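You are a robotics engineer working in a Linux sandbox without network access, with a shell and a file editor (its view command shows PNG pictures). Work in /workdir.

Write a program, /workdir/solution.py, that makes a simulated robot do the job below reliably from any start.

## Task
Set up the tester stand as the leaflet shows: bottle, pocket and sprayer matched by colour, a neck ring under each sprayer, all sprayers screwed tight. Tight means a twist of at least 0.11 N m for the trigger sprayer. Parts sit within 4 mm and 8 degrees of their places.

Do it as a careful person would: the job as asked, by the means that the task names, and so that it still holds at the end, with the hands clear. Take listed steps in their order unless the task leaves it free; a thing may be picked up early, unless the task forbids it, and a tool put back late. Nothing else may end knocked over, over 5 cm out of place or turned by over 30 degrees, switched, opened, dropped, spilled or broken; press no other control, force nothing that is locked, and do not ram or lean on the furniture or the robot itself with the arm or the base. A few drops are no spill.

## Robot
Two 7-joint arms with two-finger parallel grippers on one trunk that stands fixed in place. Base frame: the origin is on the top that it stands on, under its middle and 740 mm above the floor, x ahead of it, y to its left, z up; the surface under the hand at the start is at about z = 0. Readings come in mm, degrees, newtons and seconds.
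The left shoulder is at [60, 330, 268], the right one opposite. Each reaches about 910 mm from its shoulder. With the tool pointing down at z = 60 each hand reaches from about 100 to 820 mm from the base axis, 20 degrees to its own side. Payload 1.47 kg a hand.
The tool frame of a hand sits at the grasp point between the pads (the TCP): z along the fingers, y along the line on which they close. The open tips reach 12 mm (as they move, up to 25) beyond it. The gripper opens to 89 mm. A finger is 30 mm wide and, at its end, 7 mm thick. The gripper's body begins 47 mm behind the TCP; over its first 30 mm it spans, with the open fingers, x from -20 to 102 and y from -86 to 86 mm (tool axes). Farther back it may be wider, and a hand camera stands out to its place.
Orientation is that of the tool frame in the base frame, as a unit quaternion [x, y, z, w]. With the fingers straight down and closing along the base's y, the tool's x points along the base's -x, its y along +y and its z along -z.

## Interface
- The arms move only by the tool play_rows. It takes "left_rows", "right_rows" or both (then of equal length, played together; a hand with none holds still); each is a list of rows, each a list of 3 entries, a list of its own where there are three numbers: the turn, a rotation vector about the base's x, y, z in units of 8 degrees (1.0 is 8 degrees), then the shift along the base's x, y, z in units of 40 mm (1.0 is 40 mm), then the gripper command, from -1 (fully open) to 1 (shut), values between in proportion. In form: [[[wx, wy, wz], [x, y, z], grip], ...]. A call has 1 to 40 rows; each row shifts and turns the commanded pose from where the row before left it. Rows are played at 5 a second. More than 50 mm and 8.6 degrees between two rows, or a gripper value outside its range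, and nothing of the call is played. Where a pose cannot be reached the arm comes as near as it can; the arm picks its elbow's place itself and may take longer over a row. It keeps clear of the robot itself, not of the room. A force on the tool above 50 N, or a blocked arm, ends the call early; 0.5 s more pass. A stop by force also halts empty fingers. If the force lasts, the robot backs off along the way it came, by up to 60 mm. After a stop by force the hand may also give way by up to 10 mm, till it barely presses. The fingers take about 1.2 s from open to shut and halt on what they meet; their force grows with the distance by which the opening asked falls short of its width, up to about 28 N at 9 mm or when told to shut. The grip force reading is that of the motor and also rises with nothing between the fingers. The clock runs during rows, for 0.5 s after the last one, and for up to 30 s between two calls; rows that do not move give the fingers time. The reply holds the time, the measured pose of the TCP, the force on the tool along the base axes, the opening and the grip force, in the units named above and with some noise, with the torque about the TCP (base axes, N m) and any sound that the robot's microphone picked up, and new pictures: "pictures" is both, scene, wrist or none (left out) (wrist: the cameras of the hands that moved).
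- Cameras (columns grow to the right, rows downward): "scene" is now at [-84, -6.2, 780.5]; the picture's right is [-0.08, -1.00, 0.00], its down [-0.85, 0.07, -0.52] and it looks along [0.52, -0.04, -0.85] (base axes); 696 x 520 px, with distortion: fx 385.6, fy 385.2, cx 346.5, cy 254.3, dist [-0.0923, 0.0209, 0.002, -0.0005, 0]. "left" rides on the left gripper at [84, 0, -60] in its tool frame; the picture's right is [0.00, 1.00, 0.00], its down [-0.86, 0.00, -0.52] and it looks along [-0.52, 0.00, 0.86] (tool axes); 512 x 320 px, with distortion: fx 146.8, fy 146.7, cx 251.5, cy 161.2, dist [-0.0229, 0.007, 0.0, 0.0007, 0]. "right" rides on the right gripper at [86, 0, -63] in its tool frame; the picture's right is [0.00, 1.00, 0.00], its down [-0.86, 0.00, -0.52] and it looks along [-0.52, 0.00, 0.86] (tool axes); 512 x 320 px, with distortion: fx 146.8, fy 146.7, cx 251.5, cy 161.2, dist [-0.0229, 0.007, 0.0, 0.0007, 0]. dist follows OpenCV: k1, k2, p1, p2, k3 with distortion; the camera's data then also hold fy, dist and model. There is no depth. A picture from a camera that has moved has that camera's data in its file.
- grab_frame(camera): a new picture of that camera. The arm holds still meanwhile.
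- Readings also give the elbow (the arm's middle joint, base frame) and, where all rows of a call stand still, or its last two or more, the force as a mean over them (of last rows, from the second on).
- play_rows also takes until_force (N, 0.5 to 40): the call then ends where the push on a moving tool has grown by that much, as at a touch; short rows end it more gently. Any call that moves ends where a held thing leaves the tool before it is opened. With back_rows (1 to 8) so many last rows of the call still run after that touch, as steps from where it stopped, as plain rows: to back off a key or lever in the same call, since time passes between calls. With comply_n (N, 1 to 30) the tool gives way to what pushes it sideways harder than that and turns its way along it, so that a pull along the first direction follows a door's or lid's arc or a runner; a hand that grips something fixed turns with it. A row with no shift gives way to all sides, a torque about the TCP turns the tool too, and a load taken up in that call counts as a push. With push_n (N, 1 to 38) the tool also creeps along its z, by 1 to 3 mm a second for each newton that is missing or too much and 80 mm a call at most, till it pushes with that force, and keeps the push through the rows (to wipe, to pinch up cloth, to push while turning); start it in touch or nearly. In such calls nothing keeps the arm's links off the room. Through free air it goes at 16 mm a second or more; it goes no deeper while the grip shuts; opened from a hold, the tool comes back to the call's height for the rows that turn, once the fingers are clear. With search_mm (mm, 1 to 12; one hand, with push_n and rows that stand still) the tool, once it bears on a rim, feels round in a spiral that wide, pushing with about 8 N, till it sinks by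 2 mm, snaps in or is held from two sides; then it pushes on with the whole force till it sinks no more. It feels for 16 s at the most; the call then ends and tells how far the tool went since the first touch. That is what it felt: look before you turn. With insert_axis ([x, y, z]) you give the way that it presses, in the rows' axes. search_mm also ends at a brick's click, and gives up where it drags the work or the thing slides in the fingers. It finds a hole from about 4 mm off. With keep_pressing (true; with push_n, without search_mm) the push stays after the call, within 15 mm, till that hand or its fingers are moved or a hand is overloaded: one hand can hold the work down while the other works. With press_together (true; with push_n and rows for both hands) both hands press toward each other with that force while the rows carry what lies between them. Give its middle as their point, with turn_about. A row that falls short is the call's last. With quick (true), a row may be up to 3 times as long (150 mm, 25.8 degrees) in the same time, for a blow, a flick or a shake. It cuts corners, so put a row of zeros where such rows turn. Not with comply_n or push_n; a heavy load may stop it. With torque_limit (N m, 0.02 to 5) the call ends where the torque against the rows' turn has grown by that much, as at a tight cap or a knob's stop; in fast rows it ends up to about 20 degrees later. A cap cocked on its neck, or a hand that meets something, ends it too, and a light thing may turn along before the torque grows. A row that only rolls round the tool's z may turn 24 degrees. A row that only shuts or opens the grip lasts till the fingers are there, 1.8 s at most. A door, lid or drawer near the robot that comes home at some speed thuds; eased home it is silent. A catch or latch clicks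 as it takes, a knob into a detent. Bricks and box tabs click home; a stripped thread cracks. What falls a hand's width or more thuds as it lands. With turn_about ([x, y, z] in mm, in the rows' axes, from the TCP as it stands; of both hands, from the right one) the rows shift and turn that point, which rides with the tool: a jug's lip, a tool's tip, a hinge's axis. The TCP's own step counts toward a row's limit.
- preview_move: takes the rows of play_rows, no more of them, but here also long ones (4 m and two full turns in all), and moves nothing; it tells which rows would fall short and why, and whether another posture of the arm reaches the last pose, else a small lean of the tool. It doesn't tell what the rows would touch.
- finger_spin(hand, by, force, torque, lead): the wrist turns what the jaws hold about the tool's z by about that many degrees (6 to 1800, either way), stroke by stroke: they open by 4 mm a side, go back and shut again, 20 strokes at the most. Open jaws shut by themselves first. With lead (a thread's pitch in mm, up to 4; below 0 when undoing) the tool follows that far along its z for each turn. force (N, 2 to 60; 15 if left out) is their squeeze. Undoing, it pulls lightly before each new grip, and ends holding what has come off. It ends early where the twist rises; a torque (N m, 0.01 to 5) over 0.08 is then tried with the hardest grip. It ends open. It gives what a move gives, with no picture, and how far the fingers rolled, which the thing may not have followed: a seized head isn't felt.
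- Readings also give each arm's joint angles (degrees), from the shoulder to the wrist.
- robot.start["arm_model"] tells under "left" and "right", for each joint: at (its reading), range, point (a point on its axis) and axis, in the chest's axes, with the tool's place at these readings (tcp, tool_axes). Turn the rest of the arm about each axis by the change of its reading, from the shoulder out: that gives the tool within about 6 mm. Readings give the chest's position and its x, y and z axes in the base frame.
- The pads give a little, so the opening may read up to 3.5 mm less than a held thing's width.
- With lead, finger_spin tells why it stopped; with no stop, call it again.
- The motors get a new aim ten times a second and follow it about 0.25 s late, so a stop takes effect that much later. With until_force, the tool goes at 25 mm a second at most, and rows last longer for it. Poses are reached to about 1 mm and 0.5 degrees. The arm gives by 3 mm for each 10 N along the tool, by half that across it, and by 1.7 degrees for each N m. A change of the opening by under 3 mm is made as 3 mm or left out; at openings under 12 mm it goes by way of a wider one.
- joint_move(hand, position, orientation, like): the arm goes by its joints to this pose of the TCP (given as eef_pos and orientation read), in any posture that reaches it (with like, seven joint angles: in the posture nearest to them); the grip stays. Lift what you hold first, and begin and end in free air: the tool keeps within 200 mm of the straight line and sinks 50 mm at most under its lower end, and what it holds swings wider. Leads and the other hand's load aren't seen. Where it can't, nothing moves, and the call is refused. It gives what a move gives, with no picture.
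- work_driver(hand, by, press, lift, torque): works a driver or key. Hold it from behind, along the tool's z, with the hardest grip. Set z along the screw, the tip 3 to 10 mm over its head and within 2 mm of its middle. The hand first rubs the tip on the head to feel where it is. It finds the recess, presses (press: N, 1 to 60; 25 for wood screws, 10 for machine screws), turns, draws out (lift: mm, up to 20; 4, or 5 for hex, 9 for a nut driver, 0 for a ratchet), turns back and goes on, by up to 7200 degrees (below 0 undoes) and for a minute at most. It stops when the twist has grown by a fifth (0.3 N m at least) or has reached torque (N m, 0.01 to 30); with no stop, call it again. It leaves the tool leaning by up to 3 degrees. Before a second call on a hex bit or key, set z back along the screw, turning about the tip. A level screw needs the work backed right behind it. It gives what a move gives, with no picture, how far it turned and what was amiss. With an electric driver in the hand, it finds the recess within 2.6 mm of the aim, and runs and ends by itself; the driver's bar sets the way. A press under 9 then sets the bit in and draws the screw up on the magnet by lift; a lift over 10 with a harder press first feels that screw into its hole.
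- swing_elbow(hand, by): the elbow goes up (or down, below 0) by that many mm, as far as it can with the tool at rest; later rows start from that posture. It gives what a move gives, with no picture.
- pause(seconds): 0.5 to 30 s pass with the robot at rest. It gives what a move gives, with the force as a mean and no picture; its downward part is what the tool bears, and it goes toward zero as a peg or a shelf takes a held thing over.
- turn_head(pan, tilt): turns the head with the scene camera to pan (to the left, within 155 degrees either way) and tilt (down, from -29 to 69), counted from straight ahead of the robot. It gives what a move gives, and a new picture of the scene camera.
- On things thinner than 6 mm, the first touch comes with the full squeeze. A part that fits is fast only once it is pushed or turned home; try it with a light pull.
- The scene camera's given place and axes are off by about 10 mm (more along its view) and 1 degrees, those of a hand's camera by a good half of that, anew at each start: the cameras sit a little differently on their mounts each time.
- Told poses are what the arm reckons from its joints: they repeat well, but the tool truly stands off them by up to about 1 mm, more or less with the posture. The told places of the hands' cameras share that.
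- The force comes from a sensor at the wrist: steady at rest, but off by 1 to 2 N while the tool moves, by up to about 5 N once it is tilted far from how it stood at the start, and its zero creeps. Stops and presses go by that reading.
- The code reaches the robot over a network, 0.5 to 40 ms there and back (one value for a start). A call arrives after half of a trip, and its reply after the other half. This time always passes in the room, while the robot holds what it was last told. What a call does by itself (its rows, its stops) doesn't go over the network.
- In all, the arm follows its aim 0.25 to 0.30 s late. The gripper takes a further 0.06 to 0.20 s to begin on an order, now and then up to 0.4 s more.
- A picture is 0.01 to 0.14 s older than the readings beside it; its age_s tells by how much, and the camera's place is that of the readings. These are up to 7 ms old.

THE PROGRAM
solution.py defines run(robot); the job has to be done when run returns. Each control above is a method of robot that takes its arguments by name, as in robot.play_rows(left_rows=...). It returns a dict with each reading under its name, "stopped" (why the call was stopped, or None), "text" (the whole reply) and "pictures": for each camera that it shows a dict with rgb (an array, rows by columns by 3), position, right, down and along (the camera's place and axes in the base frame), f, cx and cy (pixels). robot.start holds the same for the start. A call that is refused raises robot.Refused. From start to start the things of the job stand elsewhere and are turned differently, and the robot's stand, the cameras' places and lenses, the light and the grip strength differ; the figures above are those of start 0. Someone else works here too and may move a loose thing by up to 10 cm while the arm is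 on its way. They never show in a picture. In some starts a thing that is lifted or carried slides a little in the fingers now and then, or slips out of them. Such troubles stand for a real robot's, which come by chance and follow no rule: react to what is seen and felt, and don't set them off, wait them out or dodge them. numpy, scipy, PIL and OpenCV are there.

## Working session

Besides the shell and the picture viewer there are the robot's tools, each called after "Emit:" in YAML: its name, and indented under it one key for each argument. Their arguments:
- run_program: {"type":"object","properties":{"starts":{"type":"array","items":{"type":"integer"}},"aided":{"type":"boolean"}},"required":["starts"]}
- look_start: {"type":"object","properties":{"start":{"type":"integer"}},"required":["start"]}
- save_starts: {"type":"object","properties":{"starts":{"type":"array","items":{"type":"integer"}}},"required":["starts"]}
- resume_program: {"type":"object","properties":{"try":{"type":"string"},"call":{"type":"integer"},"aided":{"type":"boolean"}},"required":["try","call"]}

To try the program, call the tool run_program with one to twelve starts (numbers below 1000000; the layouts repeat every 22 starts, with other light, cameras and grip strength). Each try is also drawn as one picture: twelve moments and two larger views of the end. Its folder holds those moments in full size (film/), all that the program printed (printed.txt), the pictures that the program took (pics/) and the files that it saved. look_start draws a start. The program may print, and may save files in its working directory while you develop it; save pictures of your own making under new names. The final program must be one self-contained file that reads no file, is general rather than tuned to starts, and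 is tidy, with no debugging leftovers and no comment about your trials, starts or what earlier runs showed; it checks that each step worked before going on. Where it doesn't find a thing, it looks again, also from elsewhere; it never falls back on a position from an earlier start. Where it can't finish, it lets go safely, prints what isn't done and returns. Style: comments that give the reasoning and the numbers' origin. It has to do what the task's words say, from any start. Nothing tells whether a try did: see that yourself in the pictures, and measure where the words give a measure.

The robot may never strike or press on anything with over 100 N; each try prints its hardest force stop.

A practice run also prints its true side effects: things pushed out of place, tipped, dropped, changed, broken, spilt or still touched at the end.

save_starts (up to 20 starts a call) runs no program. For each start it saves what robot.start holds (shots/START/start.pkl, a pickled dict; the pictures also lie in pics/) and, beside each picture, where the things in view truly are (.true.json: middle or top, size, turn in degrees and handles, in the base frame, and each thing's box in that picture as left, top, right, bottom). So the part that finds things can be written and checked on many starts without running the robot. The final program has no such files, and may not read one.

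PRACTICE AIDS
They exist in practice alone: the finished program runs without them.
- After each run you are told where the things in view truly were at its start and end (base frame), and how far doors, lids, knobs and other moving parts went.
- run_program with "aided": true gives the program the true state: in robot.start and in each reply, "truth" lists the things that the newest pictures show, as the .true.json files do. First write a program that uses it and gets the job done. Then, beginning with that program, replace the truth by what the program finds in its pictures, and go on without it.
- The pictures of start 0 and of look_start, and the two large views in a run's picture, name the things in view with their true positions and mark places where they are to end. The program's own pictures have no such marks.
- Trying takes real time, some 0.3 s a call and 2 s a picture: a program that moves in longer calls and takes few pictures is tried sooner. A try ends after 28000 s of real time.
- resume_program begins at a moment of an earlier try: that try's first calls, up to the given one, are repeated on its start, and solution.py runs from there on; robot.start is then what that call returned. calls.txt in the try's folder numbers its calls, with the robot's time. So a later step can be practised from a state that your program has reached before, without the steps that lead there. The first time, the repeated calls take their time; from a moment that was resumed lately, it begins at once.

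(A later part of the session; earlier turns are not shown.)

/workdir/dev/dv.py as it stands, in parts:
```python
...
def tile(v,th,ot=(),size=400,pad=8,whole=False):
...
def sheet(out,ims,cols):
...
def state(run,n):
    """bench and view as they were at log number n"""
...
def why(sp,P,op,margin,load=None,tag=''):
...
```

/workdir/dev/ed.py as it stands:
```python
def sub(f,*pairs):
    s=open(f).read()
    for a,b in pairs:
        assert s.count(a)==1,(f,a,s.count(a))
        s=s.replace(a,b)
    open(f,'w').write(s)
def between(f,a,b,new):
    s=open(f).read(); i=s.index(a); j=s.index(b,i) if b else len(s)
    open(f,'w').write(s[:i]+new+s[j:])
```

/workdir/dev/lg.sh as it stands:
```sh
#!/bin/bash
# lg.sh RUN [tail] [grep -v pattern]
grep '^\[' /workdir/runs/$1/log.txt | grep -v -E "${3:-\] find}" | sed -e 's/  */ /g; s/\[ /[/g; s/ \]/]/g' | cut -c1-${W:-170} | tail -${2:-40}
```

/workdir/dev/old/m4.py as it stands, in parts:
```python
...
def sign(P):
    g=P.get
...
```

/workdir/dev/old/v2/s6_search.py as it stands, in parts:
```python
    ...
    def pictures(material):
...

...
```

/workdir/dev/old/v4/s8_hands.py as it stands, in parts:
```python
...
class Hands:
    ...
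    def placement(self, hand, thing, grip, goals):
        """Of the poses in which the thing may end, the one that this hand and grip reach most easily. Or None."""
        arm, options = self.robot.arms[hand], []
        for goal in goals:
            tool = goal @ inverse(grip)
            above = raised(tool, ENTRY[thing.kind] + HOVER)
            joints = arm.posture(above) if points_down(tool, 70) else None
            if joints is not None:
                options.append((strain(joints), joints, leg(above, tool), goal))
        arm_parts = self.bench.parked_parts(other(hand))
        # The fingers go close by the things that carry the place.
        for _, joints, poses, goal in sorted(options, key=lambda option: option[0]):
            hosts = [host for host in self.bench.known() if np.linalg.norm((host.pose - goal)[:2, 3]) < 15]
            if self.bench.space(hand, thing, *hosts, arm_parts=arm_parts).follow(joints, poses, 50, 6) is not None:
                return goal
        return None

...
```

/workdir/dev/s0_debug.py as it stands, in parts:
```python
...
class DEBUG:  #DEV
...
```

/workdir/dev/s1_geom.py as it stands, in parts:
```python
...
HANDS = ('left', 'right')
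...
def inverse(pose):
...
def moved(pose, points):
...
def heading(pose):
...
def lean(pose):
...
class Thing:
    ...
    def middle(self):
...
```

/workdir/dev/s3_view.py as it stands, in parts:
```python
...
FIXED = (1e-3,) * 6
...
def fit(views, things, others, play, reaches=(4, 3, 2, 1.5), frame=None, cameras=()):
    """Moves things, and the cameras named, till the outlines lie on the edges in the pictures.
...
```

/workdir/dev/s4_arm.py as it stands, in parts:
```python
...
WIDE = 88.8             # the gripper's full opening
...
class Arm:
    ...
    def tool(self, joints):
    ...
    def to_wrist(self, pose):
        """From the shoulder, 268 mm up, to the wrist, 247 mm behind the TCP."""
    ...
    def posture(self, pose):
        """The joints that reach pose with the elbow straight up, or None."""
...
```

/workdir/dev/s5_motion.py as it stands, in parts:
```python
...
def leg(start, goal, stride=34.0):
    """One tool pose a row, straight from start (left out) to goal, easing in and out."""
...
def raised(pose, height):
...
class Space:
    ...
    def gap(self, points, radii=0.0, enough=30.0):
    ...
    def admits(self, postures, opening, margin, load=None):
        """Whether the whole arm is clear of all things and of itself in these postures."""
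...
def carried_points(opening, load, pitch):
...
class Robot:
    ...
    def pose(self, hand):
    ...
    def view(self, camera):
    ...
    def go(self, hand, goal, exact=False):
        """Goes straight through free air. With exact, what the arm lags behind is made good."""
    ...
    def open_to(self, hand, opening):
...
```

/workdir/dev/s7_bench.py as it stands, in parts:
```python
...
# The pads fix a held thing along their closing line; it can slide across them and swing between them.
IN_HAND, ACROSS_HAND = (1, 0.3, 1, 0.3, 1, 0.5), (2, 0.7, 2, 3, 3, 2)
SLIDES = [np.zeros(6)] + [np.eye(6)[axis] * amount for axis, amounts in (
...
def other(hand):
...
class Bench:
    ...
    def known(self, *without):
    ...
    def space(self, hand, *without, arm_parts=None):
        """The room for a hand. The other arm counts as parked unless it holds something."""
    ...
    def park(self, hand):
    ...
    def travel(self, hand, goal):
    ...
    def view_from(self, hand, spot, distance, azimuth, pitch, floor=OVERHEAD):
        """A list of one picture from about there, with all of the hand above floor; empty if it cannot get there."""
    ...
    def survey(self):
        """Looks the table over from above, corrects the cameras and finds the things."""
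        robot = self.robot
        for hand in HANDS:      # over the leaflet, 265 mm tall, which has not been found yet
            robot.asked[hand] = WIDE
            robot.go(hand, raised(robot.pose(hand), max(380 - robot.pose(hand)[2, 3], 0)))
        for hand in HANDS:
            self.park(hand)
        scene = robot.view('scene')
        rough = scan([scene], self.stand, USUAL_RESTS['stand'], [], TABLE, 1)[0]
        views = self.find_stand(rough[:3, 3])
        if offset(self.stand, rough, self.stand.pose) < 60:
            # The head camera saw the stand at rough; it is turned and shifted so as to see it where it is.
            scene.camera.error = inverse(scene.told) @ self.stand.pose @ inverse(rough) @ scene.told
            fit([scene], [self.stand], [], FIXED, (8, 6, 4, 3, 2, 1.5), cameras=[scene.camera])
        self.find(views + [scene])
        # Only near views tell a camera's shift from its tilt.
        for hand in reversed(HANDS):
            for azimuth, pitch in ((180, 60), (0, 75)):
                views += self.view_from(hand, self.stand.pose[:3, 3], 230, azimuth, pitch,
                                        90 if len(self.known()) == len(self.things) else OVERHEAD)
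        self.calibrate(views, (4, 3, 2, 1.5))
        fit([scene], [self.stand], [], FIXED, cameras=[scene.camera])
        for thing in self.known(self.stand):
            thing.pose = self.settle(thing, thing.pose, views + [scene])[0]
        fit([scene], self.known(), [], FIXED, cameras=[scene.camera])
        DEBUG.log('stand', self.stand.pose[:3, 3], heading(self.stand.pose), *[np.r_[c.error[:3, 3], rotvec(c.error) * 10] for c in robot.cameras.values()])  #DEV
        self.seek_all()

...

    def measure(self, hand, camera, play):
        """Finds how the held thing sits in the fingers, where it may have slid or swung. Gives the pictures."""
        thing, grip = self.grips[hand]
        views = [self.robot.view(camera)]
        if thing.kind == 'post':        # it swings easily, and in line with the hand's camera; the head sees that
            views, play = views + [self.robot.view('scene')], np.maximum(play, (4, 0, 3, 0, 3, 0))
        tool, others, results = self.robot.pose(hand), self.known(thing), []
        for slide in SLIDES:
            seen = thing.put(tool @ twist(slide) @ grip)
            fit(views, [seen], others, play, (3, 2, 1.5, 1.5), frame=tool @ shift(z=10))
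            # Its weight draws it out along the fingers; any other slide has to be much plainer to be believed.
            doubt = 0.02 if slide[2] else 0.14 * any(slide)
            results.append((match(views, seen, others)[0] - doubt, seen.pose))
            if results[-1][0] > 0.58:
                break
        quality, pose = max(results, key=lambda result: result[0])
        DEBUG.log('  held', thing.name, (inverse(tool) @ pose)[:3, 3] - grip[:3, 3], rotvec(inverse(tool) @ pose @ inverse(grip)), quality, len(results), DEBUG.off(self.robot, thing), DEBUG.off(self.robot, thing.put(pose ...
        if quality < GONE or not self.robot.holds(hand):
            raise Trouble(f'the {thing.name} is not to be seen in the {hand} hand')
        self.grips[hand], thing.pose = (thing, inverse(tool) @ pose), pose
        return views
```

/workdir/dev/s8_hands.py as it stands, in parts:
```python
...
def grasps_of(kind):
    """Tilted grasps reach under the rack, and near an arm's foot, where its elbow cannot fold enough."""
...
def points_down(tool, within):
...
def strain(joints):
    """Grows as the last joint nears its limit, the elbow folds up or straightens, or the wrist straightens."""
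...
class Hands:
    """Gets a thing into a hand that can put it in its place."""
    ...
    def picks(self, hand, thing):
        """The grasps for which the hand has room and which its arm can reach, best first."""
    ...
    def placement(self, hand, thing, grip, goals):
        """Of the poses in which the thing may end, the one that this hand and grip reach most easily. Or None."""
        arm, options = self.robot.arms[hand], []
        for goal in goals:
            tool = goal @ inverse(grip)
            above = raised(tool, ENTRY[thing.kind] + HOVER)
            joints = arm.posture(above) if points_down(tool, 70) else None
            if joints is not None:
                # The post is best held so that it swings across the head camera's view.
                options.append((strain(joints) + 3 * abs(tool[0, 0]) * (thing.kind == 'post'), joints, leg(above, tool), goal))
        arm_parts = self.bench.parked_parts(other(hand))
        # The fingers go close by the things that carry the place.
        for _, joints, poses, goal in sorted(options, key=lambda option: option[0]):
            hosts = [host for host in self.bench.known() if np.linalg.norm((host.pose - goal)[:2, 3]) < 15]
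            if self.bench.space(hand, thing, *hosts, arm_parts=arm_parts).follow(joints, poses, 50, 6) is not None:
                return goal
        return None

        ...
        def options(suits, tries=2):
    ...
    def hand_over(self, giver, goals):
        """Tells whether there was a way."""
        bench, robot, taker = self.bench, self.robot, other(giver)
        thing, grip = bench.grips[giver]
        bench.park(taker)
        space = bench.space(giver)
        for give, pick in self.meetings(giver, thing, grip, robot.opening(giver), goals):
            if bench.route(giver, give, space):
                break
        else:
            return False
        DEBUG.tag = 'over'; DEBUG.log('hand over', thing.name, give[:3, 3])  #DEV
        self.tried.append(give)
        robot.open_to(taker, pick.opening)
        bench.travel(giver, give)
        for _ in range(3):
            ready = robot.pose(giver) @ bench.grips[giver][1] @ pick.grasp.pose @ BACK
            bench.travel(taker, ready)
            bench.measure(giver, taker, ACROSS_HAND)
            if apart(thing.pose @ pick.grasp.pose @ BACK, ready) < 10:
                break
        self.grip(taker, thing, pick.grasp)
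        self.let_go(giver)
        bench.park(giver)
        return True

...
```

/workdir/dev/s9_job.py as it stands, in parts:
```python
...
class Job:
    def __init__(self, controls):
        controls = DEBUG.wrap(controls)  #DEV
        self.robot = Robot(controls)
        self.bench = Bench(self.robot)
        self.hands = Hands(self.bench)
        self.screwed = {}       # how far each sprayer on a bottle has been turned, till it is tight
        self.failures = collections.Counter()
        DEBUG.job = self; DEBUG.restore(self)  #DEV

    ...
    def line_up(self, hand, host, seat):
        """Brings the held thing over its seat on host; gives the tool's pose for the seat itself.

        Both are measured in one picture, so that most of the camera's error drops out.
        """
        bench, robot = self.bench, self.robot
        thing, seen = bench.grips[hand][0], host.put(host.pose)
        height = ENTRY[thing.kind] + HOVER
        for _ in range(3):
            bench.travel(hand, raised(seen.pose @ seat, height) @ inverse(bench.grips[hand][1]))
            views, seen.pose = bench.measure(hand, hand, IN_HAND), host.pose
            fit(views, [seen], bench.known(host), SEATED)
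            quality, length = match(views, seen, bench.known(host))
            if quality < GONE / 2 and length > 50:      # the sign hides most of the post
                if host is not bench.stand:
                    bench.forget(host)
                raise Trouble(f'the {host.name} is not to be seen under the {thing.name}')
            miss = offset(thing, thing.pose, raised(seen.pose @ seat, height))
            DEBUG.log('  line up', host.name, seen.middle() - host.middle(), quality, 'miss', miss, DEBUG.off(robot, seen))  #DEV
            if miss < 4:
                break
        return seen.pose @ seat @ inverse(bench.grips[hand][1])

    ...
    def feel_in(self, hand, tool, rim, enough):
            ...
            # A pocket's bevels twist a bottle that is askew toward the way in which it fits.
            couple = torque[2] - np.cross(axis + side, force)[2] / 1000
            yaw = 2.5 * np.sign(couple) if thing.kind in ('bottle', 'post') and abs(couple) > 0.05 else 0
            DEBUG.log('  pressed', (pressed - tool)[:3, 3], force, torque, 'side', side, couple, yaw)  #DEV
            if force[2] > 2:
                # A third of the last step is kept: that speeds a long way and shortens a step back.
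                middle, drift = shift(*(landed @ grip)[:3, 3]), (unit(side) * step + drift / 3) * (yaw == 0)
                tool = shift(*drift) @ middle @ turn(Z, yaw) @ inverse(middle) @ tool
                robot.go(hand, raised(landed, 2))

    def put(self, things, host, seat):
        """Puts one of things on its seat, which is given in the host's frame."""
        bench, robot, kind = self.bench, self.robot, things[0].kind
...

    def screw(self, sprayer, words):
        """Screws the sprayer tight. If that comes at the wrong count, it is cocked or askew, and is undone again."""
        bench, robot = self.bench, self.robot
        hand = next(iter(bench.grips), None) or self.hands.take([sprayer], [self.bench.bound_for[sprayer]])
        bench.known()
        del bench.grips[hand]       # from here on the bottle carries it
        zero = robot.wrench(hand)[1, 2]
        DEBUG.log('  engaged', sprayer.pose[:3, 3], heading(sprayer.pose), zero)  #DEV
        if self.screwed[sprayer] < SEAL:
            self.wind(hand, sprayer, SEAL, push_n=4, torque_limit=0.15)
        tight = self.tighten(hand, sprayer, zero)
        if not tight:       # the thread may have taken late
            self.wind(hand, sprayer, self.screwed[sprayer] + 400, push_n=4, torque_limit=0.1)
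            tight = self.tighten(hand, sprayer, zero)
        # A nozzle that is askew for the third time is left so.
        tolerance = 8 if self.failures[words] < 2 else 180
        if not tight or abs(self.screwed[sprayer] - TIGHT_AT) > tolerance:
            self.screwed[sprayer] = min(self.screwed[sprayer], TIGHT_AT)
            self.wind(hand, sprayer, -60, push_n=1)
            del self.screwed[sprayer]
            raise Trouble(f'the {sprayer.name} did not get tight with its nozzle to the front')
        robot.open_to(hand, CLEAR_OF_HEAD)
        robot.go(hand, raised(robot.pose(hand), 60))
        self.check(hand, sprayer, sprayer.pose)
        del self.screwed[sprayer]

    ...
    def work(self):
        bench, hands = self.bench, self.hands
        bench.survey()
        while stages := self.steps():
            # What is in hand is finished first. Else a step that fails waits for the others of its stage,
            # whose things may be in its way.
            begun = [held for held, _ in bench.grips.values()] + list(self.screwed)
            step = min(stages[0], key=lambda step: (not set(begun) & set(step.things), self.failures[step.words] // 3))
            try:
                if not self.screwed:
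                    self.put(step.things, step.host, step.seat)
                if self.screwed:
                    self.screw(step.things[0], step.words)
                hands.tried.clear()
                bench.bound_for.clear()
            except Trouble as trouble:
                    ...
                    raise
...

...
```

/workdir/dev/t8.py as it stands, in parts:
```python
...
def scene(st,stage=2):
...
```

```bash
cd /workdir/dev; export OMP_NUM_THREADS=1; python - <<'E'
from ed import *
sub('s7_bench.py',("""    def measure(self, hand, camera, play):
        \"\"\"Finds how the held thing sits in the fingers, where it may have slid or swung. Gives the pictures.\"\"\"
        thing, grip = self.grips[hand]
        views = [self.robot.view(camera)]
        if thing.kind == 'post':        # it swings easily, and in line with the hand's camera; the head sees that
            views, play = views + [self.robot.view('scene')], np.maximum(play, (4, 0, 3, 0, 3, 0))
""","""    def inspect(self, hand, from_side):
        \"\"\"Measures the held thing with its hand's camera and, if asked, from the side. Gives the pictures.

        A swing between the pads hardly shows in the hand's own camera, which lies in the plane of the swing,
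        so the other hand then looks along the line on which the pads close.
        \"\"\"
        (thing, grip), tool, watcher, views = self.grips[hand], self.robot.pose(hand), other(hand), []
        if from_side:
            spot = thing.put(tool @ grip).middle()
            x, y, _ = tool[:3, 1] * np.sign(tool[:3, 1] @ (spot - self.robot.arms[watcher].foot))
            self.robot.open_to(watcher, WIDE)
            # The finished sprayers' heads are 240 mm up.
            views = self.view_from(watcher, spot, 230, math.degrees(math.atan2(y, x)), 25, 265)
            self.park(watcher)
        views.append(self.robot.view(hand))
        self.measure(hand, views, SIDE_ON if len(views) == 2 else IN_HAND)
        return views

    def measure(self, hand, views, play):
        \"\"\"Finds how the held thing sits in the fingers, where it may have slid or swung.\"\"\"
        thing, grip = self.grips[hand]
"""),("""        self.grips[hand], thing.pose = (thing, inverse(tool) @ pose), pose
        return views""","""        self.grips[hand], thing.pose = (thing, inverse(tool) @ pose), pose"""),
("IN_HAND, ACROSS_HAND = (1, 0.3, 1, 0.3, 1, 0.5), (2, 0.7, 2, 3, 3, 2)","IN_HAND, SIDE_ON, ACROSS_HAND = (1, 0.3, 1, 0.3, 1, 0.5), (4, 0.3, 3, 0.3, 3, 0.5), (2, 0.7, 2, 3, 3, 2)"),
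("""        fit([scene], self.known(), [], FIXED, cameras=[scene.camera])
""",""))
sub('s8_hands.py',("bench.measure(giver, taker, ACROSS_HAND)","bench.measure(giver, [robot.view(taker)], ACROSS_HAND)"),
("""                # The post is best held so that it swings across the head camera's view.
                options.append((strain(joints) + 3 * abs(tool[0, 0]) * (thing.kind == 'post'), joints, leg(above, tool), goal))""",
"""                options.append((strain(joints), joints, leg(above, tool), goal))"""))
sub('s9_job.py',("""        for _ in range(3):
            bench.travel(hand, raised(seen.pose @ seat, height) @ inverse(bench.grips[hand][1]))
            views, seen.pose = bench.measure(hand, hand, IN_HAND), host.pose
""","""        for attempt in range(3):
            bench.travel(hand, raised(seen.pose @ seat, height) @ inverse(bench.grips[hand][1]))
            # The end of a long thing is far off after a small swing, and what has slid has swung too.
            views, seen.pose = bench.inspect(hand, attempt > 0 or thing.kind in ('sprayer', 'post')), host.pose
"""),("bench.measure(hand, hand, IN_HAND)\n                if offset","bench.inspect(hand, True)\n                if offset"),
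("Both are measured in one picture, so that most of the camera's error drops out.","Both are measured in the same pictures, so that most of the cameras' errors drop out."),
("""        tolerance = 8 if self.failures[words] < 2 else 180
""","""        tolerance = 8 if self.undone[sprayer] < 2 else 180
"""),("""            self.screwed[sprayer] = min(""","""            self.undone[sprayer] += 1
            self.screwed[sprayer] = min("""),
("        self.failures = collections.Counter()\n","        self.failures, self.undone = collections.Counter(), collections.Counter()\n"),
("def screw(self, sprayer, words):","def screw(self, sprayer):"),("self.screw(step.things[0], step.words)","self.screw(step.things[0])"))
E
python build.py resume 030_start16 55
```

```text
resume at call ['631']
2138 lines
```

Emit:
resume_program:
  try: "030_start16"
  call: 631
  aided: true

```text
start 16: the program ran to its end; ended at 1693 s after 337 calls; force stops 0; side effects: none; picture: runs/031_start16/film.png
truly, at the start (base frame, mm): spray bottle middle [352.0, 191.0, 80.0], turned -171.0 degrees; neck ring middle [334.0, -124.0, 9.0], turned 127.0 degrees; spray bottle middle [495.0, 407.0, 80.0], turned -1.0 degrees; neck ring middle [320.0, -236.0, 9.0], turned -75.0 degrees; spray bottle middle [466.0, 319.0, 80.0], turned -130.0 degrees; neck ring middle [118.0, -236.0, 9.0], turned 11.0 degrees; spray bottle middle [239.0, 337.0, 80.0], turned -1.0 degrees; neck ring middle [304.0, -402.0, 9.0], turned -10.0 degrees; square post middle [249.0, 150.0, 8.0], turned -103.0 degrees; tester sign middle [454.0, 470.0, 45.0], turned -179.0 degrees; trigger sprayer middle [422.0, -280.0, 96.0], turned -90.0 degrees; trigger sprayer middle [422.0, -160.0,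 96.0], turned -90.0 degrees; trigger sprayer middle [409.0, -358.0, 18.0], turned -135.0 degrees; trigger sprayer middle [422.0, -220.0, 96.0], turned -90.0 degrees
truly, at the end (base frame, mm): spray bottle middle [458.0, 108.0, 118.0], turned -93.0 degrees; neck ring middle [457.0, 107.0, 173.0], turned 31.0 degrees; spray bottle middle [458.0, -8.0, 118.0], turned -92.0 degrees; neck ring middle [458.0, -8.0, 173.0], turned -136.0 degrees; spray bottle middle [342.0, 108.0, 88.0], turned -92.0 degrees; neck ring middle [343.0, 107.0, 143.0], turned 15.0 degrees; spray bottle middle [342.0, -8.0, 88.0], turned -93.0 degrees; neck ring middle [342.0, -8.0, 143.0], turned 37.0 degrees; square post middle [400.0, 50.0, 133.0], turned -90.0 degrees; tester sign middle [400.0, 50.0, 283.0], turned 90.0 degrees; trigger sprayer middle [450.0, 108.0, 158.0], turned -91.0 degrees; trigger sprayer middle [450.0, -9.0, 158.0], turned -89.0 degrees; trigger sprayer middle [334.0, 108.0, 128.0], turned -92.0 degrees; trigger sprayer middle [334.0, -8.0, 128.0], turned -87.0 degrees
```

```bash
cd /workdir/dev; export OMP_NUM_THREADS=1; W=150 ./lg.sh 031_start16 60 'stroke|tighten|find'; python - <<E
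from dv import *
def ts(th): return min(((t['centre'],t['tilt']) for t in DEBUG.truth if th.kind in t['name']),key=lambda a:np.linalg.norm(th.middle()-a[0]))
ims=[]
run='031_start16'
for f in sorted(glob.glob(f'../runs/{run}/snap*_place.pkl')):
    n=int(f.split('snap')[1][:3])+1
    r,b,v=state(run,n); h=next(iter(b.grips)); th,grip=b.grips[h]; th.pose=r.pose(h)@grip
    if v.cam!=h and len(ims)<6: print(n,v.cam,ts(th),th.middle(),lean(th.pose)); ims.append(tile(v,[th],b.known(th),size=440,pad=20))
sheet('../v/a.png',ims,3)
E
```

```text
[55 1106s] pick blue sprayer right [430.5 -279.9 176.3] tilt 0 48 0.00
[56 1111s] see blue sprayer [0.71 -0.16 -0.] 0.77 off [0.8 -0.2 -0.5]
[56 1117s] gripped blue sprayer 25.90 [-0.6 0. 0.5] [-0.03 -0.09 -0.15]
[58 1145s] held blue sprayer [1.3 -0.3 4.5] [0.26 2.67 -0.14] 0.67 2 off [-3.5 1.1 4.5] off [-0.9 1.3 -0.4]
[58 1145s] line up blue bottle [-0.59 0.82 0.04] 0.68 miss 9.27 off [-1.4 -0.5 -0.2]
[60 1159s] held blue sprayer [0.09 0.02 0.12] [0.12 0.64 -0.1] 0.71 1 off [-0.9 1. 0.1] off [-0.5 1. -0.1]
[60 1159s] line up blue bottle [-0.04 0.78 0.05] 0.66 miss 2.28 off [-0.8 -0.6 -0.2]
[60 1166s] lowered [0. -0.4 -3.4] [-0.6 0.2 0.]
[60 1174s] lowered [0.5 0.6 4.8] [-0.5 0.1 -0.1]
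[60 1185s] pressed [0.53 0.65 -0.15] [-0.13 0.38 2.1] [0.06 0.02 -0.] side [-1.5 15.4 0.] -0.00 0
[60 1205s] lowered [0.73 0.26 0.45] [-1.5 -0.7 4.4]
[60 1215s] engaged [458.7 108.3 193.5] -5.03 -0.01
[61 1398s] placed blue sprayer [-0.13 -0.08 0.] [0.03 0.05 1.69] 0.72 off [0.3 0.4 -0.4] t 1382.40
[61 1402s] pick post left [246.7 108.7 32.] tilt 25 38 2.54
[62 1414s] see post [-1.05 -1.86 -0.] 0.62 off [-0.5 -2.7 -0.]
[62 1419s] gripped post 16.00 [0.3 0.4 0.6] [0.37 -0.53 -0.61]
[62 1422s] way out [-11.3 4.1 0.]
[62 1432s] hand over post [244. 72.6 292.3]
[63 1450s] held post [0.36 0.22 0.37] [-0.1 0.16 -0.03] 0.76 1 off [-0.7 2. -0.9] off [-0.8 1.8 -1.5]
[63 1457s] gripped post 16.00 [-1.5 0.2 -0.1] [0.92 0.15 -0.18]
[65 1500s] held post [-0.83 0.31 1.13] [-0.09 -0.59 0.05] 0.83 1 off [0.3 0.1 0.6] off [0.6 -0.7 -0.5]
[65 1500s] line up stand [-0.61 -0.11 -0.17] 0.80 miss 2.98 
[65 1509s] lowered [0.29 0.11 -0.25] [-0.3 0.1 0.4]
[67 1534s] held post [0.27 0.17 0.35] [-0.02 -0.04 0.05] 0.74 1 off [0. -0.9 -0.4] off [0.2 -0.6 -0.8]
[68 1538s] placed post [0.01 1.17 -0.05] [-0.24 -0.02 0.38] 0.70 off [0.2 0.8 -0.] t 1523.00
[68 1538s] pick sign left [454. 469.2 81.6] tilt 0 26.60 0.00
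[69 1548s] see sign [0.6 0.05 -0.] 0.89 off [0.6 -0.7 -0.5]
[69 1551s] gripped sign 4.80 [0.4 0.5 0.4] [0.14 0.05 -0.6]
[70 1558s] held sign [0.85 -0.05 0.68] [-0.05 0.48 -0.01] 0.70 1 off [-0.3 -0.6 4.7] off [-0.2 -1.1 4.]
[70 1558s] line up post [-0.67 0.01 -0.] 0.55 miss 1.50 off [-0.5 0.8 -0.]
[70 1565s] lowered [0.8 -0.4 24.4] [0.4 0.3 0.5]
[70 1570s] pressed [0.7 -0.6 24.3] [-0.2 0. 7.8] [-0.09 0.08 0.] side [-8.9 -11. 0.] 0.00 0
[70 1581s] lowered [0.3 -1. 24.2] [0.6 0.3 0.6]
[70 1586s] pressed [-0.1 -0.1 18.6] [-0.07 -0.13 0.16] [0.01 -0.01 0.] side [18.2 16.6 0.] 0.00 0
[70 1593s] lowered [0.5 -0.4 23.8] [0.6 0.3 -0.2]
[70 1599s] pressed [-0.1 -0.6 18.9] [-0.03 -0.06 -0.02] [0.01 -0.01 0.] side [17.6 10.4 0.] 0.01 0
[70 1608s] lowered [0.1 -1. 24.1] [0.4 0.3 -0.2]
[70 1614s] pressed [-0.8 -0.1 18.8] [-0.06 0.13 0.26] [-0.02 -0.01 -0.] side [17. -25.3 0.] -0.00 0
[70 1622s] lowered [1.1 -0.5 23.8] [0.3 0. -0.1]
[70 1627s] pressed [0. -0.2 18.8] [-0.05 -0.12 0.07] [0. -0.01 0.] side [11.2 10. 0.] 0.01 0
[70 1636s] lowered [0.6 0.1 24.3] [0.3 0.2 0.3]
[70 1642s] pressed [0.6 -1.1 24.] [-0.7 -0.1 7.9] [-0.07 0.05 0.01] side [-0.5 -6. 0.] 0.01 0
[70 1653s] lowered [0.5 -0.2 23.7] [0.3 0.3 -0.1]
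[70 1659s] pressed [-0.4 -0.1 18.8] [-0.09 -0.1 0.07] [0.03 -0.01 0.01] side [17.3 33.7 0.] 0.01 0
[70 1667s] lowered [0.9 0.5 23.9] [0.1 0.3 -0.1]
[70 1673s] pressed [-0.2 0.8 18.5] [0.02 0.15 0.15] [-0.03 -0. -0.01] side [0. -41.9 0.] -0.01 0
[70 1680s] lowered [0.9 -0.2 23.7] [0. 0.5 -0.1]
[70 1685s] pressed [0.3 -0.3 18.5] [0.1 0.16 0.21] [-0.03 0.02 0.] side [-30.6 -36.9 0.] 0.00 0
[70 1693s] lowered [0. -0.8 4.1] [0.2 0.3 0.3]
[71 1696s] placed sign [-0.39 -1.75 -0.03] [-0.01 0.24 -0.29] 0.88 off [-0.3 -0.3 -0.6] t 1685.70
57 left ([454.0, 105.0, 285.0], 4) [450.5 106.2 289.5] 0.4888612733968342
59 left ([450.0, 108.0, 290.0], 1) [449.1 108.7 290.1] 0.16365440810386017
64 left ([400.0, 48.0, 181.0], 179) [400.3  49.  181.6] 179.8172300861541
66 left ([399.0, 50.0, 133.0], 180) [399.1  49.  132.6] 179.68963060484873
```

View /workdir/v/a.png

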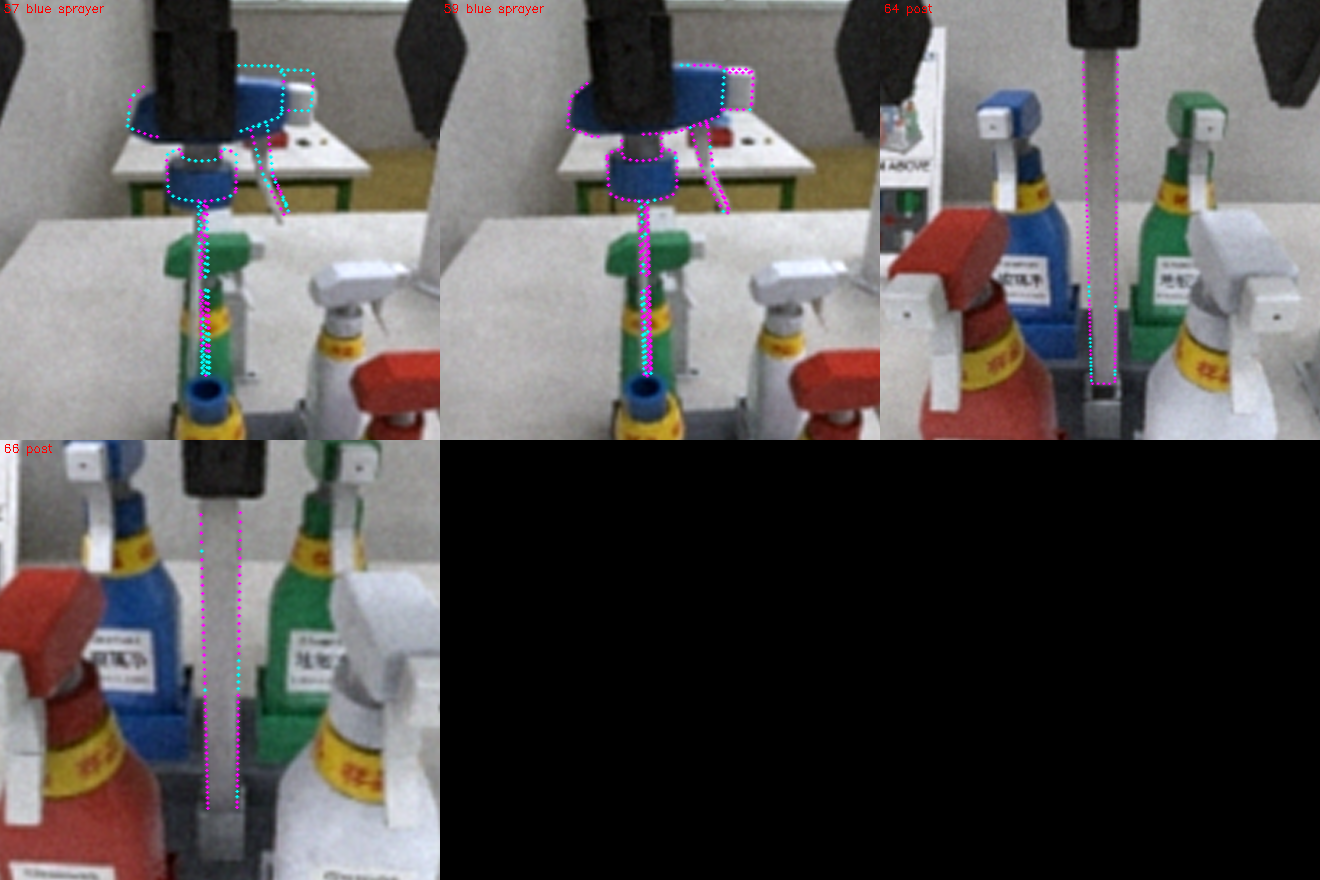

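```bash
cd /workdir/dev; export OMP_NUM_THREADS=1; python - <<'E'
from ed import *
sub('s9_job.py',("attempt > 0 or thing.kind in ('sprayer', 'post'))","attempt > 0 or thing.kind not in ('bottle', 'ring'))"),
("""                robot.go(hand, raised(landed, 2))
""","""                robot.go(hand, raised(landed, 2))
            else:       # it has slipped over the rim, and goes on from there
                rim -= press + 4
"""))
E
cat mc.py | head -60; python - <<E
from dv import *
r,b,v=state('030_start18',72); H=Hands(b); th=b.sign; print(th.middle(),heading(th.pose),[ (h,r.pose(h)[:3,3]) for h in HANDS])
for h in HANDS:
    arm=r.arms[h]; sp=b.space(h,th)
    for g in grasps_of('sign'):
        tool=th.pose@g.pose
        if not points_down(tool,68): continue
        j=arm.posture(tool)
        print(h,f'{180-lean(tool):.0f}',tool[:3,2].round(2),tool[:3,0].round(1),j, None if j is None else (round(sp.gap(moved(tool,carried_points(26,None,4.)),enough=30)),sp.admits([j],26,3)))
        if j is not None: why(sp,[j],26,3)
E
```

```text
# how often can a thing that lies somewhere on the table be got at?
from dv import *
import sys
def first(st):
    run=sorted(d.split('/')[-1] for d in glob.glob(f'/workdir/runs/0*_start{st}') if glob.glob(d+'/snap000*') and glob.glob(d+'/snap*_pick*') and int(d.split('/')[-1][:3])>=17)[-1]
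    n=int(sorted(glob.glob(f'/workdir/runs/{run}/snap*_pick*'))[0].split('snap')[1][:3])+1
    r,b,v=state(run,n)
    for h in HANDS: setjoints(r,h,r.arms[h].parked,WIDE)
    return r,b
def stage(b,k):
    S=b.stand.pose
    def put(x,p): x.pose=p; b.fixed.add(x)
    for i,c in enumerate(COLOURS):
        if k>i: put(b.bottles[c],S@shift(*SEATS[c]))
        if k>4+i: put(b.rings[i],S@shift(*SEATS[c])@shift(z=126))
        if k>8+i: put(b.sprayers[c],S@shift(*SEATS[c])@shift(z=147))
    if k>12: put(b.post,S@shift(z=133))
    return (list(b.bottles.values())+b.rings+list(b.sprayers.values())+[b.post,b.sign])[k]
def case(kind,seed,starts=(0,3,4,5,7,8,9,10,11,12,13)):
    g=np.random.default_rng(seed); st=starts[seed%len(starts)]; r,b=first(st)
    k={'bottle':g.integers(4),'ring':4+g.integers(4),'sprayer':8+g.integers(4),'post':12,'sign':13}[kind]
    x=stage(b,k); home=x.middle(); sp=Space(None,b.known(x)+[MAST]+[Thing('f',Shape(('robot',rod(128,0,200))),shift(*a.foot)) for a in r.arms.values()])
    while True:
        f=g.uniform(); p=home*f+b.stand.pose[:3,3]*(1-f)+g.normal(size=3)*(110 if kind=='ring' else 60); p[2]=0
        R=rests_of(x); up=R[g.integers(len(R))][0]
        if kind=='post': up=X
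        q=turn(Z,g.uniform(0,360))@resting(x.shape,up); q=shift(*(p-x.put(q).middle()*(1,1,0)))@q
        if sp.gap(x.put(q).points())>3 and -40<p[0]<640 and abs(p[1])<800 and np.abs(p-b.stand.pose[:3,3])[:2].max()>90: break
    x.pose=q
    return r,b,Hands(b),x,st
if __name__=='__main__':
    kind=sys.argv[1]; bad=0; T=time.time()
    for seed in range(int(sys.argv[2]),int(sys.argv[3])):
        r,b,H,x,st=case(kind,seed)
        ok=any(any(H.with_a_way(h,x,H.picks(h,x))) for h in b.hands_for(x.middle()))
        if not ok:
            N=H.in_the_way(x); bad+=not N
            near=min([(cdist(t.points(),x.points()).min(),t.name) for t in b.known(x)+[MAST]]+[(np.linalg.norm((a.foot-x.middle())[:2])-84,'foot') for a in r.arms.values()])
            print(kind,seed,'st',st,x.middle(),'lean %.0f'%lean(x.pose),'near %.0f %s'%near,'picks',[len(H.picks(h,x)) for h in HANDS],'freed' if N else 'STUCK',flush=True)
    print(kind,'stuck',bad,'time %.0f'%(time.time()-T))
def explain(kind,seed,n=4):
    r,b,H,x,st=case(kind,seed)
    for h in HANDS:
        for p in H.picks(h,x)[:n]:
            tool=x.pose@p.grasp.pose; itself=Space(r.arms[h],[x]); arm=r.arms[h]
            wo=H.way_out(h,x,p.grasp); way=b.space(h).route(r.joints(h),tool@BACK,p.opening)
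            print(seed,h,'tilt %.0f'%(180-lean(tool)),p.opening,'itself',itself.fits(tool,p.opening,1.5),'out',wo and len(wo),'route',bool(way),way and b.space(h,x).follow(way.joints,leg(tool@BACK,tool),p.opening,3) is not None,arm.posture(tool),arm.posture(tool@BACK))
[ 83.6 202.1  44.5] 140.3443105022773 [('left', array([400.8, -51.2, 309.5])), ('right', array([ 130.7, -723.8,  425.8]))]
left 0 [-0.  0. -1.] [-0.6 -0.8 -0. ] None None
left 0 [-0.  0. -1.] [0.6 0.8 0. ] None None
left 40 [-0.4 -0.5 -0.8] [-0.5 -0.6  0.6] None NoneTraceback (most recent call last):
  File "<stdin>", line 9, in <module>
OverflowError: cannot convert float infinity to integer
```

```bash
cd /workdir/dev; export OMP_NUM_THREADS=1; python - <<E
from dv import *
r,b,v=state('030_start18',72); H=Hands(b); th=b.sign
print(r.arms['left'].limits.tolist())
for h in HANDS:
    arm=r.arms[h]; sp=b.space(h,th)
    for g in grasps_of('sign'):
        tool=th.pose@g.pose
        if not points_down(tool,68): continue
        j=arm.posture(tool)
        print(h,f'{180-lean(tool):.0f}',tool[:3,2].round(2),tool[:3,0].round(1),arm.to_wrist(tool),j, None if j is None else (min(sp.gap(moved(tool,carried_points(26,None,4.)),enough=30),30),sp.admits([j],26,3)))
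        if j is not None: why(sp,[j],26,3)
    print([ (f'{180-lean(th.pose@p.grasp.pose):.0f}',p.opening) for p in H.picks(h,th)])
E
```

```text
[[-175.0, 175.0], [-116.0, 118.0], [-175.0, 175.0], [-3.0, 181.0], [-175.0, 175.0], [-95.0, 178.0], [-175.0, 175.0]]
left 0 [-0.  0. -1.] [-0.6 -0.8 -0. ] [  23.5 -127.9   60.6] None None
left 0 [-0.  0. -1.] [0.6 0.8 0. ] [  23.5 -127.9   60.6] None None
left 40 [-0.4 -0.5 -0.8] [-0.5 -0.6  0.6] [130.    0.6   6.7] None None
left 40 [ 0.4  0.5 -0.8] [0.5 0.6 0.6] [ -82.9 -256.3    6.7] [106.6 -19.1   0.  165.  -15.3  72.4 166.7] (30, False)
    0/1 [106.6 -19.1   0.  165.  -15.3  72.4 166.7] column 42 arm 1 (ball 26) hand 64.4 at [  7.9  20.  170.6] zmin 57 xmax 123
left 55 [ 0.5  0.6 -0.6] [-0.4 -0.4 -0.8] [-112.2 -291.6  -42.9] [110.3  -0.5   0.  154.9 -16.   79.5  -8.4] (30, False)
    0/1 [110.3  -0.5   0.  154.9 -16.   79.5  -8.4] column 47 arm -33 (ball 26) hand 30.2 at [ 7.3 55.5 40. ] zmin 23 xmax 111
left 55 [-0.5 -0.6 -0.6] [ 0.4  0.4 -0.8] [159.3  35.9 -42.9] None None
left 20 [ 0.2  0.3 -0.9] [-0.6 -0.7 -0.3] [ -33.1 -196.2   49.4] None None
left 20 [-0.2 -0.3 -0.9] [ 0.6  0.7 -0.3] [ 80.2 -59.5  49.4] None None
left 20 [-0.2 -0.3 -0.9] [-0.6 -0.7  0.3] [ 80.2 -59.5  49.4] None None
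left 20 [ 0.2  0.3 -0.9] [0.6 0.7 0.3] [ -33.1 -196.2   49.4] None None
left 55 [-0.5 -0.6 -0.6] [-0.4 -0.4  0.8] [159.3  35.9 -42.9] None None
left 55 [ 0.5  0.6 -0.6] [0.4 0.4 0.8] [-112.2 -291.6  -42.9] None None
left 40 [ 0.4  0.5 -0.8] [-0.5 -0.6 -0.6] [ -82.9 -256.3    6.7] [106.6 -19.1   0.  165.  -15.3  72.4 -13.3] (30, False)
    0/1 [106.6 -19.1   0.  165.  -15.3  72.4 -13.3] column 46 arm 1 (ball 26) hand 34.5 at [ 7.3 55.5 60. ] zmin 52 xmax 118
left 40 [-0.4 -0.5 -0.8] [ 0.5  0.6 -0.6] [130.    0.6   6.7] None None
left 60 [-0.7  0.6 -0.5] [-0.4  0.3  0.9] [ 205.2 -278.5 -128.1] None None
left 45 [-0.5  0.5 -0.7] [ 0.5 -0.5 -0.7] [ 174.3 -252.9  -74.2] [ 57.1   6.    0.  157.7  14.1  60.8   5.6] (30, False)
    0/1 [ 57.1   6.    0.  157.7  14.1  60.8   5.6] column 41 arm 29 (ball 26) hand 92.8 at [34.1 44.4 40. ] zmin -23 xmax 221
left 45 [-0.5  0.5 -0.7] [-0.5  0.5  0.7] [ 174.3 -252.9  -74.2] None None
left 60 [-0.7  0.6 -0.5] [ 0.4 -0.3 -0.9] [ 205.2 -278.5 -128.1] [ 54.5  21.3   0.  145.7  13.4  72.6   3.5] (30, False)
    0/1 [ 54.5  21.3   0.  145.7  13.4  72.6   3.5] column 41 arm -4 (ball 26) hand 89.5 at [303.3  65.1   8. ] zmin -52 xmax 237
left 60 [ 0.7 -0.6 -0.5] [ 0.4 -0.3  0.9] [-158.1   22.7 -128.1] None None
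left 45 [ 0.5 -0.5 -0.7] [-0.5  0.5 -0.7] [-127.2   -2.9  -74.2] None None
left 45 [ 0.5 -0.5 -0.7] [ 0.5 -0.5  0.7] [-127.2   -2.9  -74.2] None None
left 60 [ 0.7 -0.6 -0.5] [-0.4  0.3 -0.9] [-158.1   22.7 -128.1] None None
[('55', 26.6), ('40', 26.6), ('40', 26.6)]
right 0 [-0.  0. -1.] [-0.6 -0.8 -0. ] [ 23.5 532.1  60.6] [  87.5   22.6    0.   112.8    0.    44.5 -142.9] (np.float64(0.8051193309428449), False)
    0/1 [  87.5   22.6    0.   112.8    0.    44.5 -142.9] column 208 arm -16 (ball 26) hand 0.8 at [ 99.8 251.9 189.7] zmin 57 xmax 141
right 0 [-0.  0. -1.] [0.6 0.8 0. ] [ 23.5 532.1  60.6] [ 87.4  22.6   0.  112.9   0.   44.5  37.1] (np.float64(1.577459634593628), False)
    0/1 [ 87.4  22.6   0.  112.9   0.   44.5  37.1] column 208 arm -16 (ball 26) hand 1.6 at [125.8 266.9 189.7] zmin 57 xmax 162
right 40 [-0.4 -0.5 -0.8] [-0.5 -0.6  0.6] [130.  660.6   6.7] [  78.5   54.3    0.    61.3   18.   100.4 -154.4] (np.float64(0.9070913794132263), False)
    0/1 [  78.5   54.3    0.    61.3   18.   100.4 -154.4] column 265 arm -48 (ball 24) hand 1.0 at [ 78.9 260.  100. ] zmin 57 xmax 195
right 40 [ 0.4  0.5 -0.8] [0.5 0.6 0.6] [-82.9 403.7   6.7] [ 92.   14.8   0.  130.8 -85.2  25.4 119. ] (np.float64(6.576187299072469), False)
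    0/1 [ 92.   14.8   0.  130.8 -85.2  25.4 119. ] column 173 arm -2 (ball 25) hand 6.8 at [ 99.8 251.9 189.7] zmin 58 xmax 123
right 55 [ 0.5  0.6 -0.6] [-0.4 -0.4 -0.8] [-112.2  368.4  -42.9] [  98.6   16.6    0.   133.5 -107.    39.7  -35.6] (30, False)
    0/1 [  98.6   16.6    0.   133.5 -107.    39.7  -35.6] column 168 arm -34 (ball 25) hand 30.0 at [ 7.3 55.5 50. ] zmin 23 xmax 111
right 55 [-0.5 -0.6 -0.6] [ 0.4  0.4 -0.8] [159.3 695.9 -42.9] None None
right 20 [ 0.2  0.3 -0.9] [-0.6 -0.7 -0.3] [-33.1 463.8  49.4] [  89.6   15.9    0.   127.4  -31.7   24.2 -113.1] (np.float64(20.765808850332025), False)
    0/1 [  89.6   15.9    0.   127.4  -31.7   24.2 -113.1] column 180 arm 7 (ball 23) hand 20.8 at [ 41.3 260.  125.7] zmin 57 xmax 129
right 20 [-0.2 -0.3 -0.9] [ 0.6  0.7 -0.3] [ 80.2 600.5  49.4] [82.8 34.9  0.  91.  11.2 71.5 27.3] (np.float64(0.8463490594381776), False)
    0/1 [82.8 34.9  0.  91.  11.2 71.5 27.3] column 240 arm -45 (ball 27) hand 0.8 at [ 60.1 269.2 136. ] zmin 57 xmax 178
right 20 [-0.2 -0.3 -0.9] [-0.6 -0.7  0.3] [ 80.2 600.5  49.4] [  82.8   34.9    0.    91.    11.2   71.5 -152.7] (np.float64(0.8329114494922938), False)
    0/1 [  82.8   34.9    0.    91.    11.2   71.5 -152.7] column 240 arm -45 (ball 27) hand 0.8 at [119.7 274.7 161.6] zmin 57 xmax 166
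right 20 [ 0.2  0.3 -0.9] [0.6 0.7 0.3] [-33.1 463.8  49.4] [ 89.6  15.9   0.  127.4 -31.8  24.2  66.9] (np.float64(0.9798791004631217), False)
    0/1 [ 89.6  15.9   0.  127.4 -31.8  24.2  66.9] column 180 arm 7 (ball 23) hand 1.0 at [119.7 274.7 161.6] zmin 57 xmax 145
right 55 [-0.5 -0.6 -0.6] [-0.4 -0.4  0.8] [159.3 695.9 -42.9] None None
right 55 [ 0.5  0.6 -0.6] [0.4 0.4 0.8] [-112.2  368.4  -42.9] [  98.6   16.5    0.   133.5 -107.    39.7  144.4] (np.float64(28.339474196422238), False)
    0/1 [  98.6   16.5    0.   133.5 -107.    39.7  144.4] column 168 arm -34 (ball 25) hand 28.3 at [ 79.8 251.9 189.7] zmin 58 xmax 111
right 40 [ 0.4  0.5 -0.8] [-0.5 -0.6 -0.6] [-82.9 403.7   6.7] [ 92.1  14.9   0.  130.8 -85.2  25.4 -61. ] (30, False)
    0/1 [ 92.1  14.9   0.  130.8 -85.2  25.4 -61. ] column 173 arm -2 (ball 25) hand 31.3 at [ 78.9 260.   74.3] zmin 53 xmax 118
right 40 [-0.4 -0.5 -0.8] [ 0.5  0.6 -0.6] [130.  660.6   6.7] [ 78.5  54.2   0.   61.4  18.  100.4  25.6] (np.float64(0.9070913794132263), False)
    0/1 [ 78.5  54.2   0.   61.4  18.  100.4  25.6] column 265 arm -48 (ball 24) hand 1.0 at [ 78.9 260.  100. ] zmin 52 xmax 195
right 60 [-0.7  0.6 -0.5] [-0.4  0.3  0.9] [ 205.2  381.5 -128.1] [  67.4   33.2    0.   124.    92.8   56.  -153.4] (np.float64(26.283307762134026), False)
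    0/1 [  67.4   33.2    0.   124.    92.8   56.  -153.4] column 187 arm -4 (ball 26) hand 26.3 at [ 82.6 246.   11.6] zmin -8 xmax 237
right 45 [-0.5  0.5 -0.7] [ 0.5 -0.5 -0.7] [174.3 407.1 -74.2] [ 74.3  27.9   0.  124.6  83.6  40.6  40.5] (np.float64(26.054497768561777), False)
    0/1 [ 74.3  27.9   0.  124.6  83.6  40.6  40.5] column 186 arm 29 (ball 26) hand 26.1 at [ 82.6 246.   11.6] zmin -23 xmax 221
right 45 [-0.5  0.5 -0.7] [-0.5  0.5  0.7] [174.3 407.1 -74.2] [  74.3   27.9    0.   124.6   83.6   40.6 -139.5] (np.float64(26.054497768561777), False)
    0/1 [  74.3   27.9    0.   124.6   83.6   40.6 -139.5] column 186 arm 29 (ball 26) hand 26.1 at [ 82.6 246.   11.6] zmin -8 xmax 221
right 60 [-0.7  0.6 -0.5] [ 0.4 -0.3 -0.9] [ 205.2  381.5 -128.1] [ 67.4  33.2   0.  124.   92.8  56.   26.5] (np.float64(26.283307762134026), False)
    0/1 [ 67.4  33.2   0.  124.   92.8  56.   26.5] column 187 arm -4 (ball 26) hand 26.3 at [ 82.6 246.   11.6] zmin -52 xmax 237
right 60 [ 0.7 -0.6 -0.5] [ 0.4 -0.3  0.9] [-158.1  682.7 -128.1] None None
right 45 [ 0.5 -0.5 -0.7] [-0.5  0.5 -0.7] [-127.2  657.1  -74.2] [101.1  60.6   0.   63.3 -26.6  93.5 -31.7] (np.float64(0.6779239854362931), False)
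    0/1 [101.1  60.6   0.   63.3 -26.6  93.5 -31.7] column 264 arm -53 (ball 17) hand 0.7 at [ -9.9 311.2  90.4] zmin -23 xmax 101
right 45 [ 0.5 -0.5 -0.7] [ 0.5 -0.5  0.7] [-127.2  657.1  -74.2] [101.1  60.6   0.   63.3 -26.6  93.4 148.3] (np.float64(0.6779239854362931), False)
    0/1 [101.1  60.6   0.   63.3 -26.6  93.4 148.3] column 264 arm -53 (ball 17) hand 0.7 at [ -9.9 311.2  90.4] zmin -8 xmax 111
right 60 [ 0.7 -0.6 -0.5] [-0.4  0.3 -0.9] [-158.1  682.7 -128.1] None None
[('20', 26.6), ('40', 26.6), ('55', 26.6), ('40', 26.6), ('55', 26.6), ('40', 16.6)]
```

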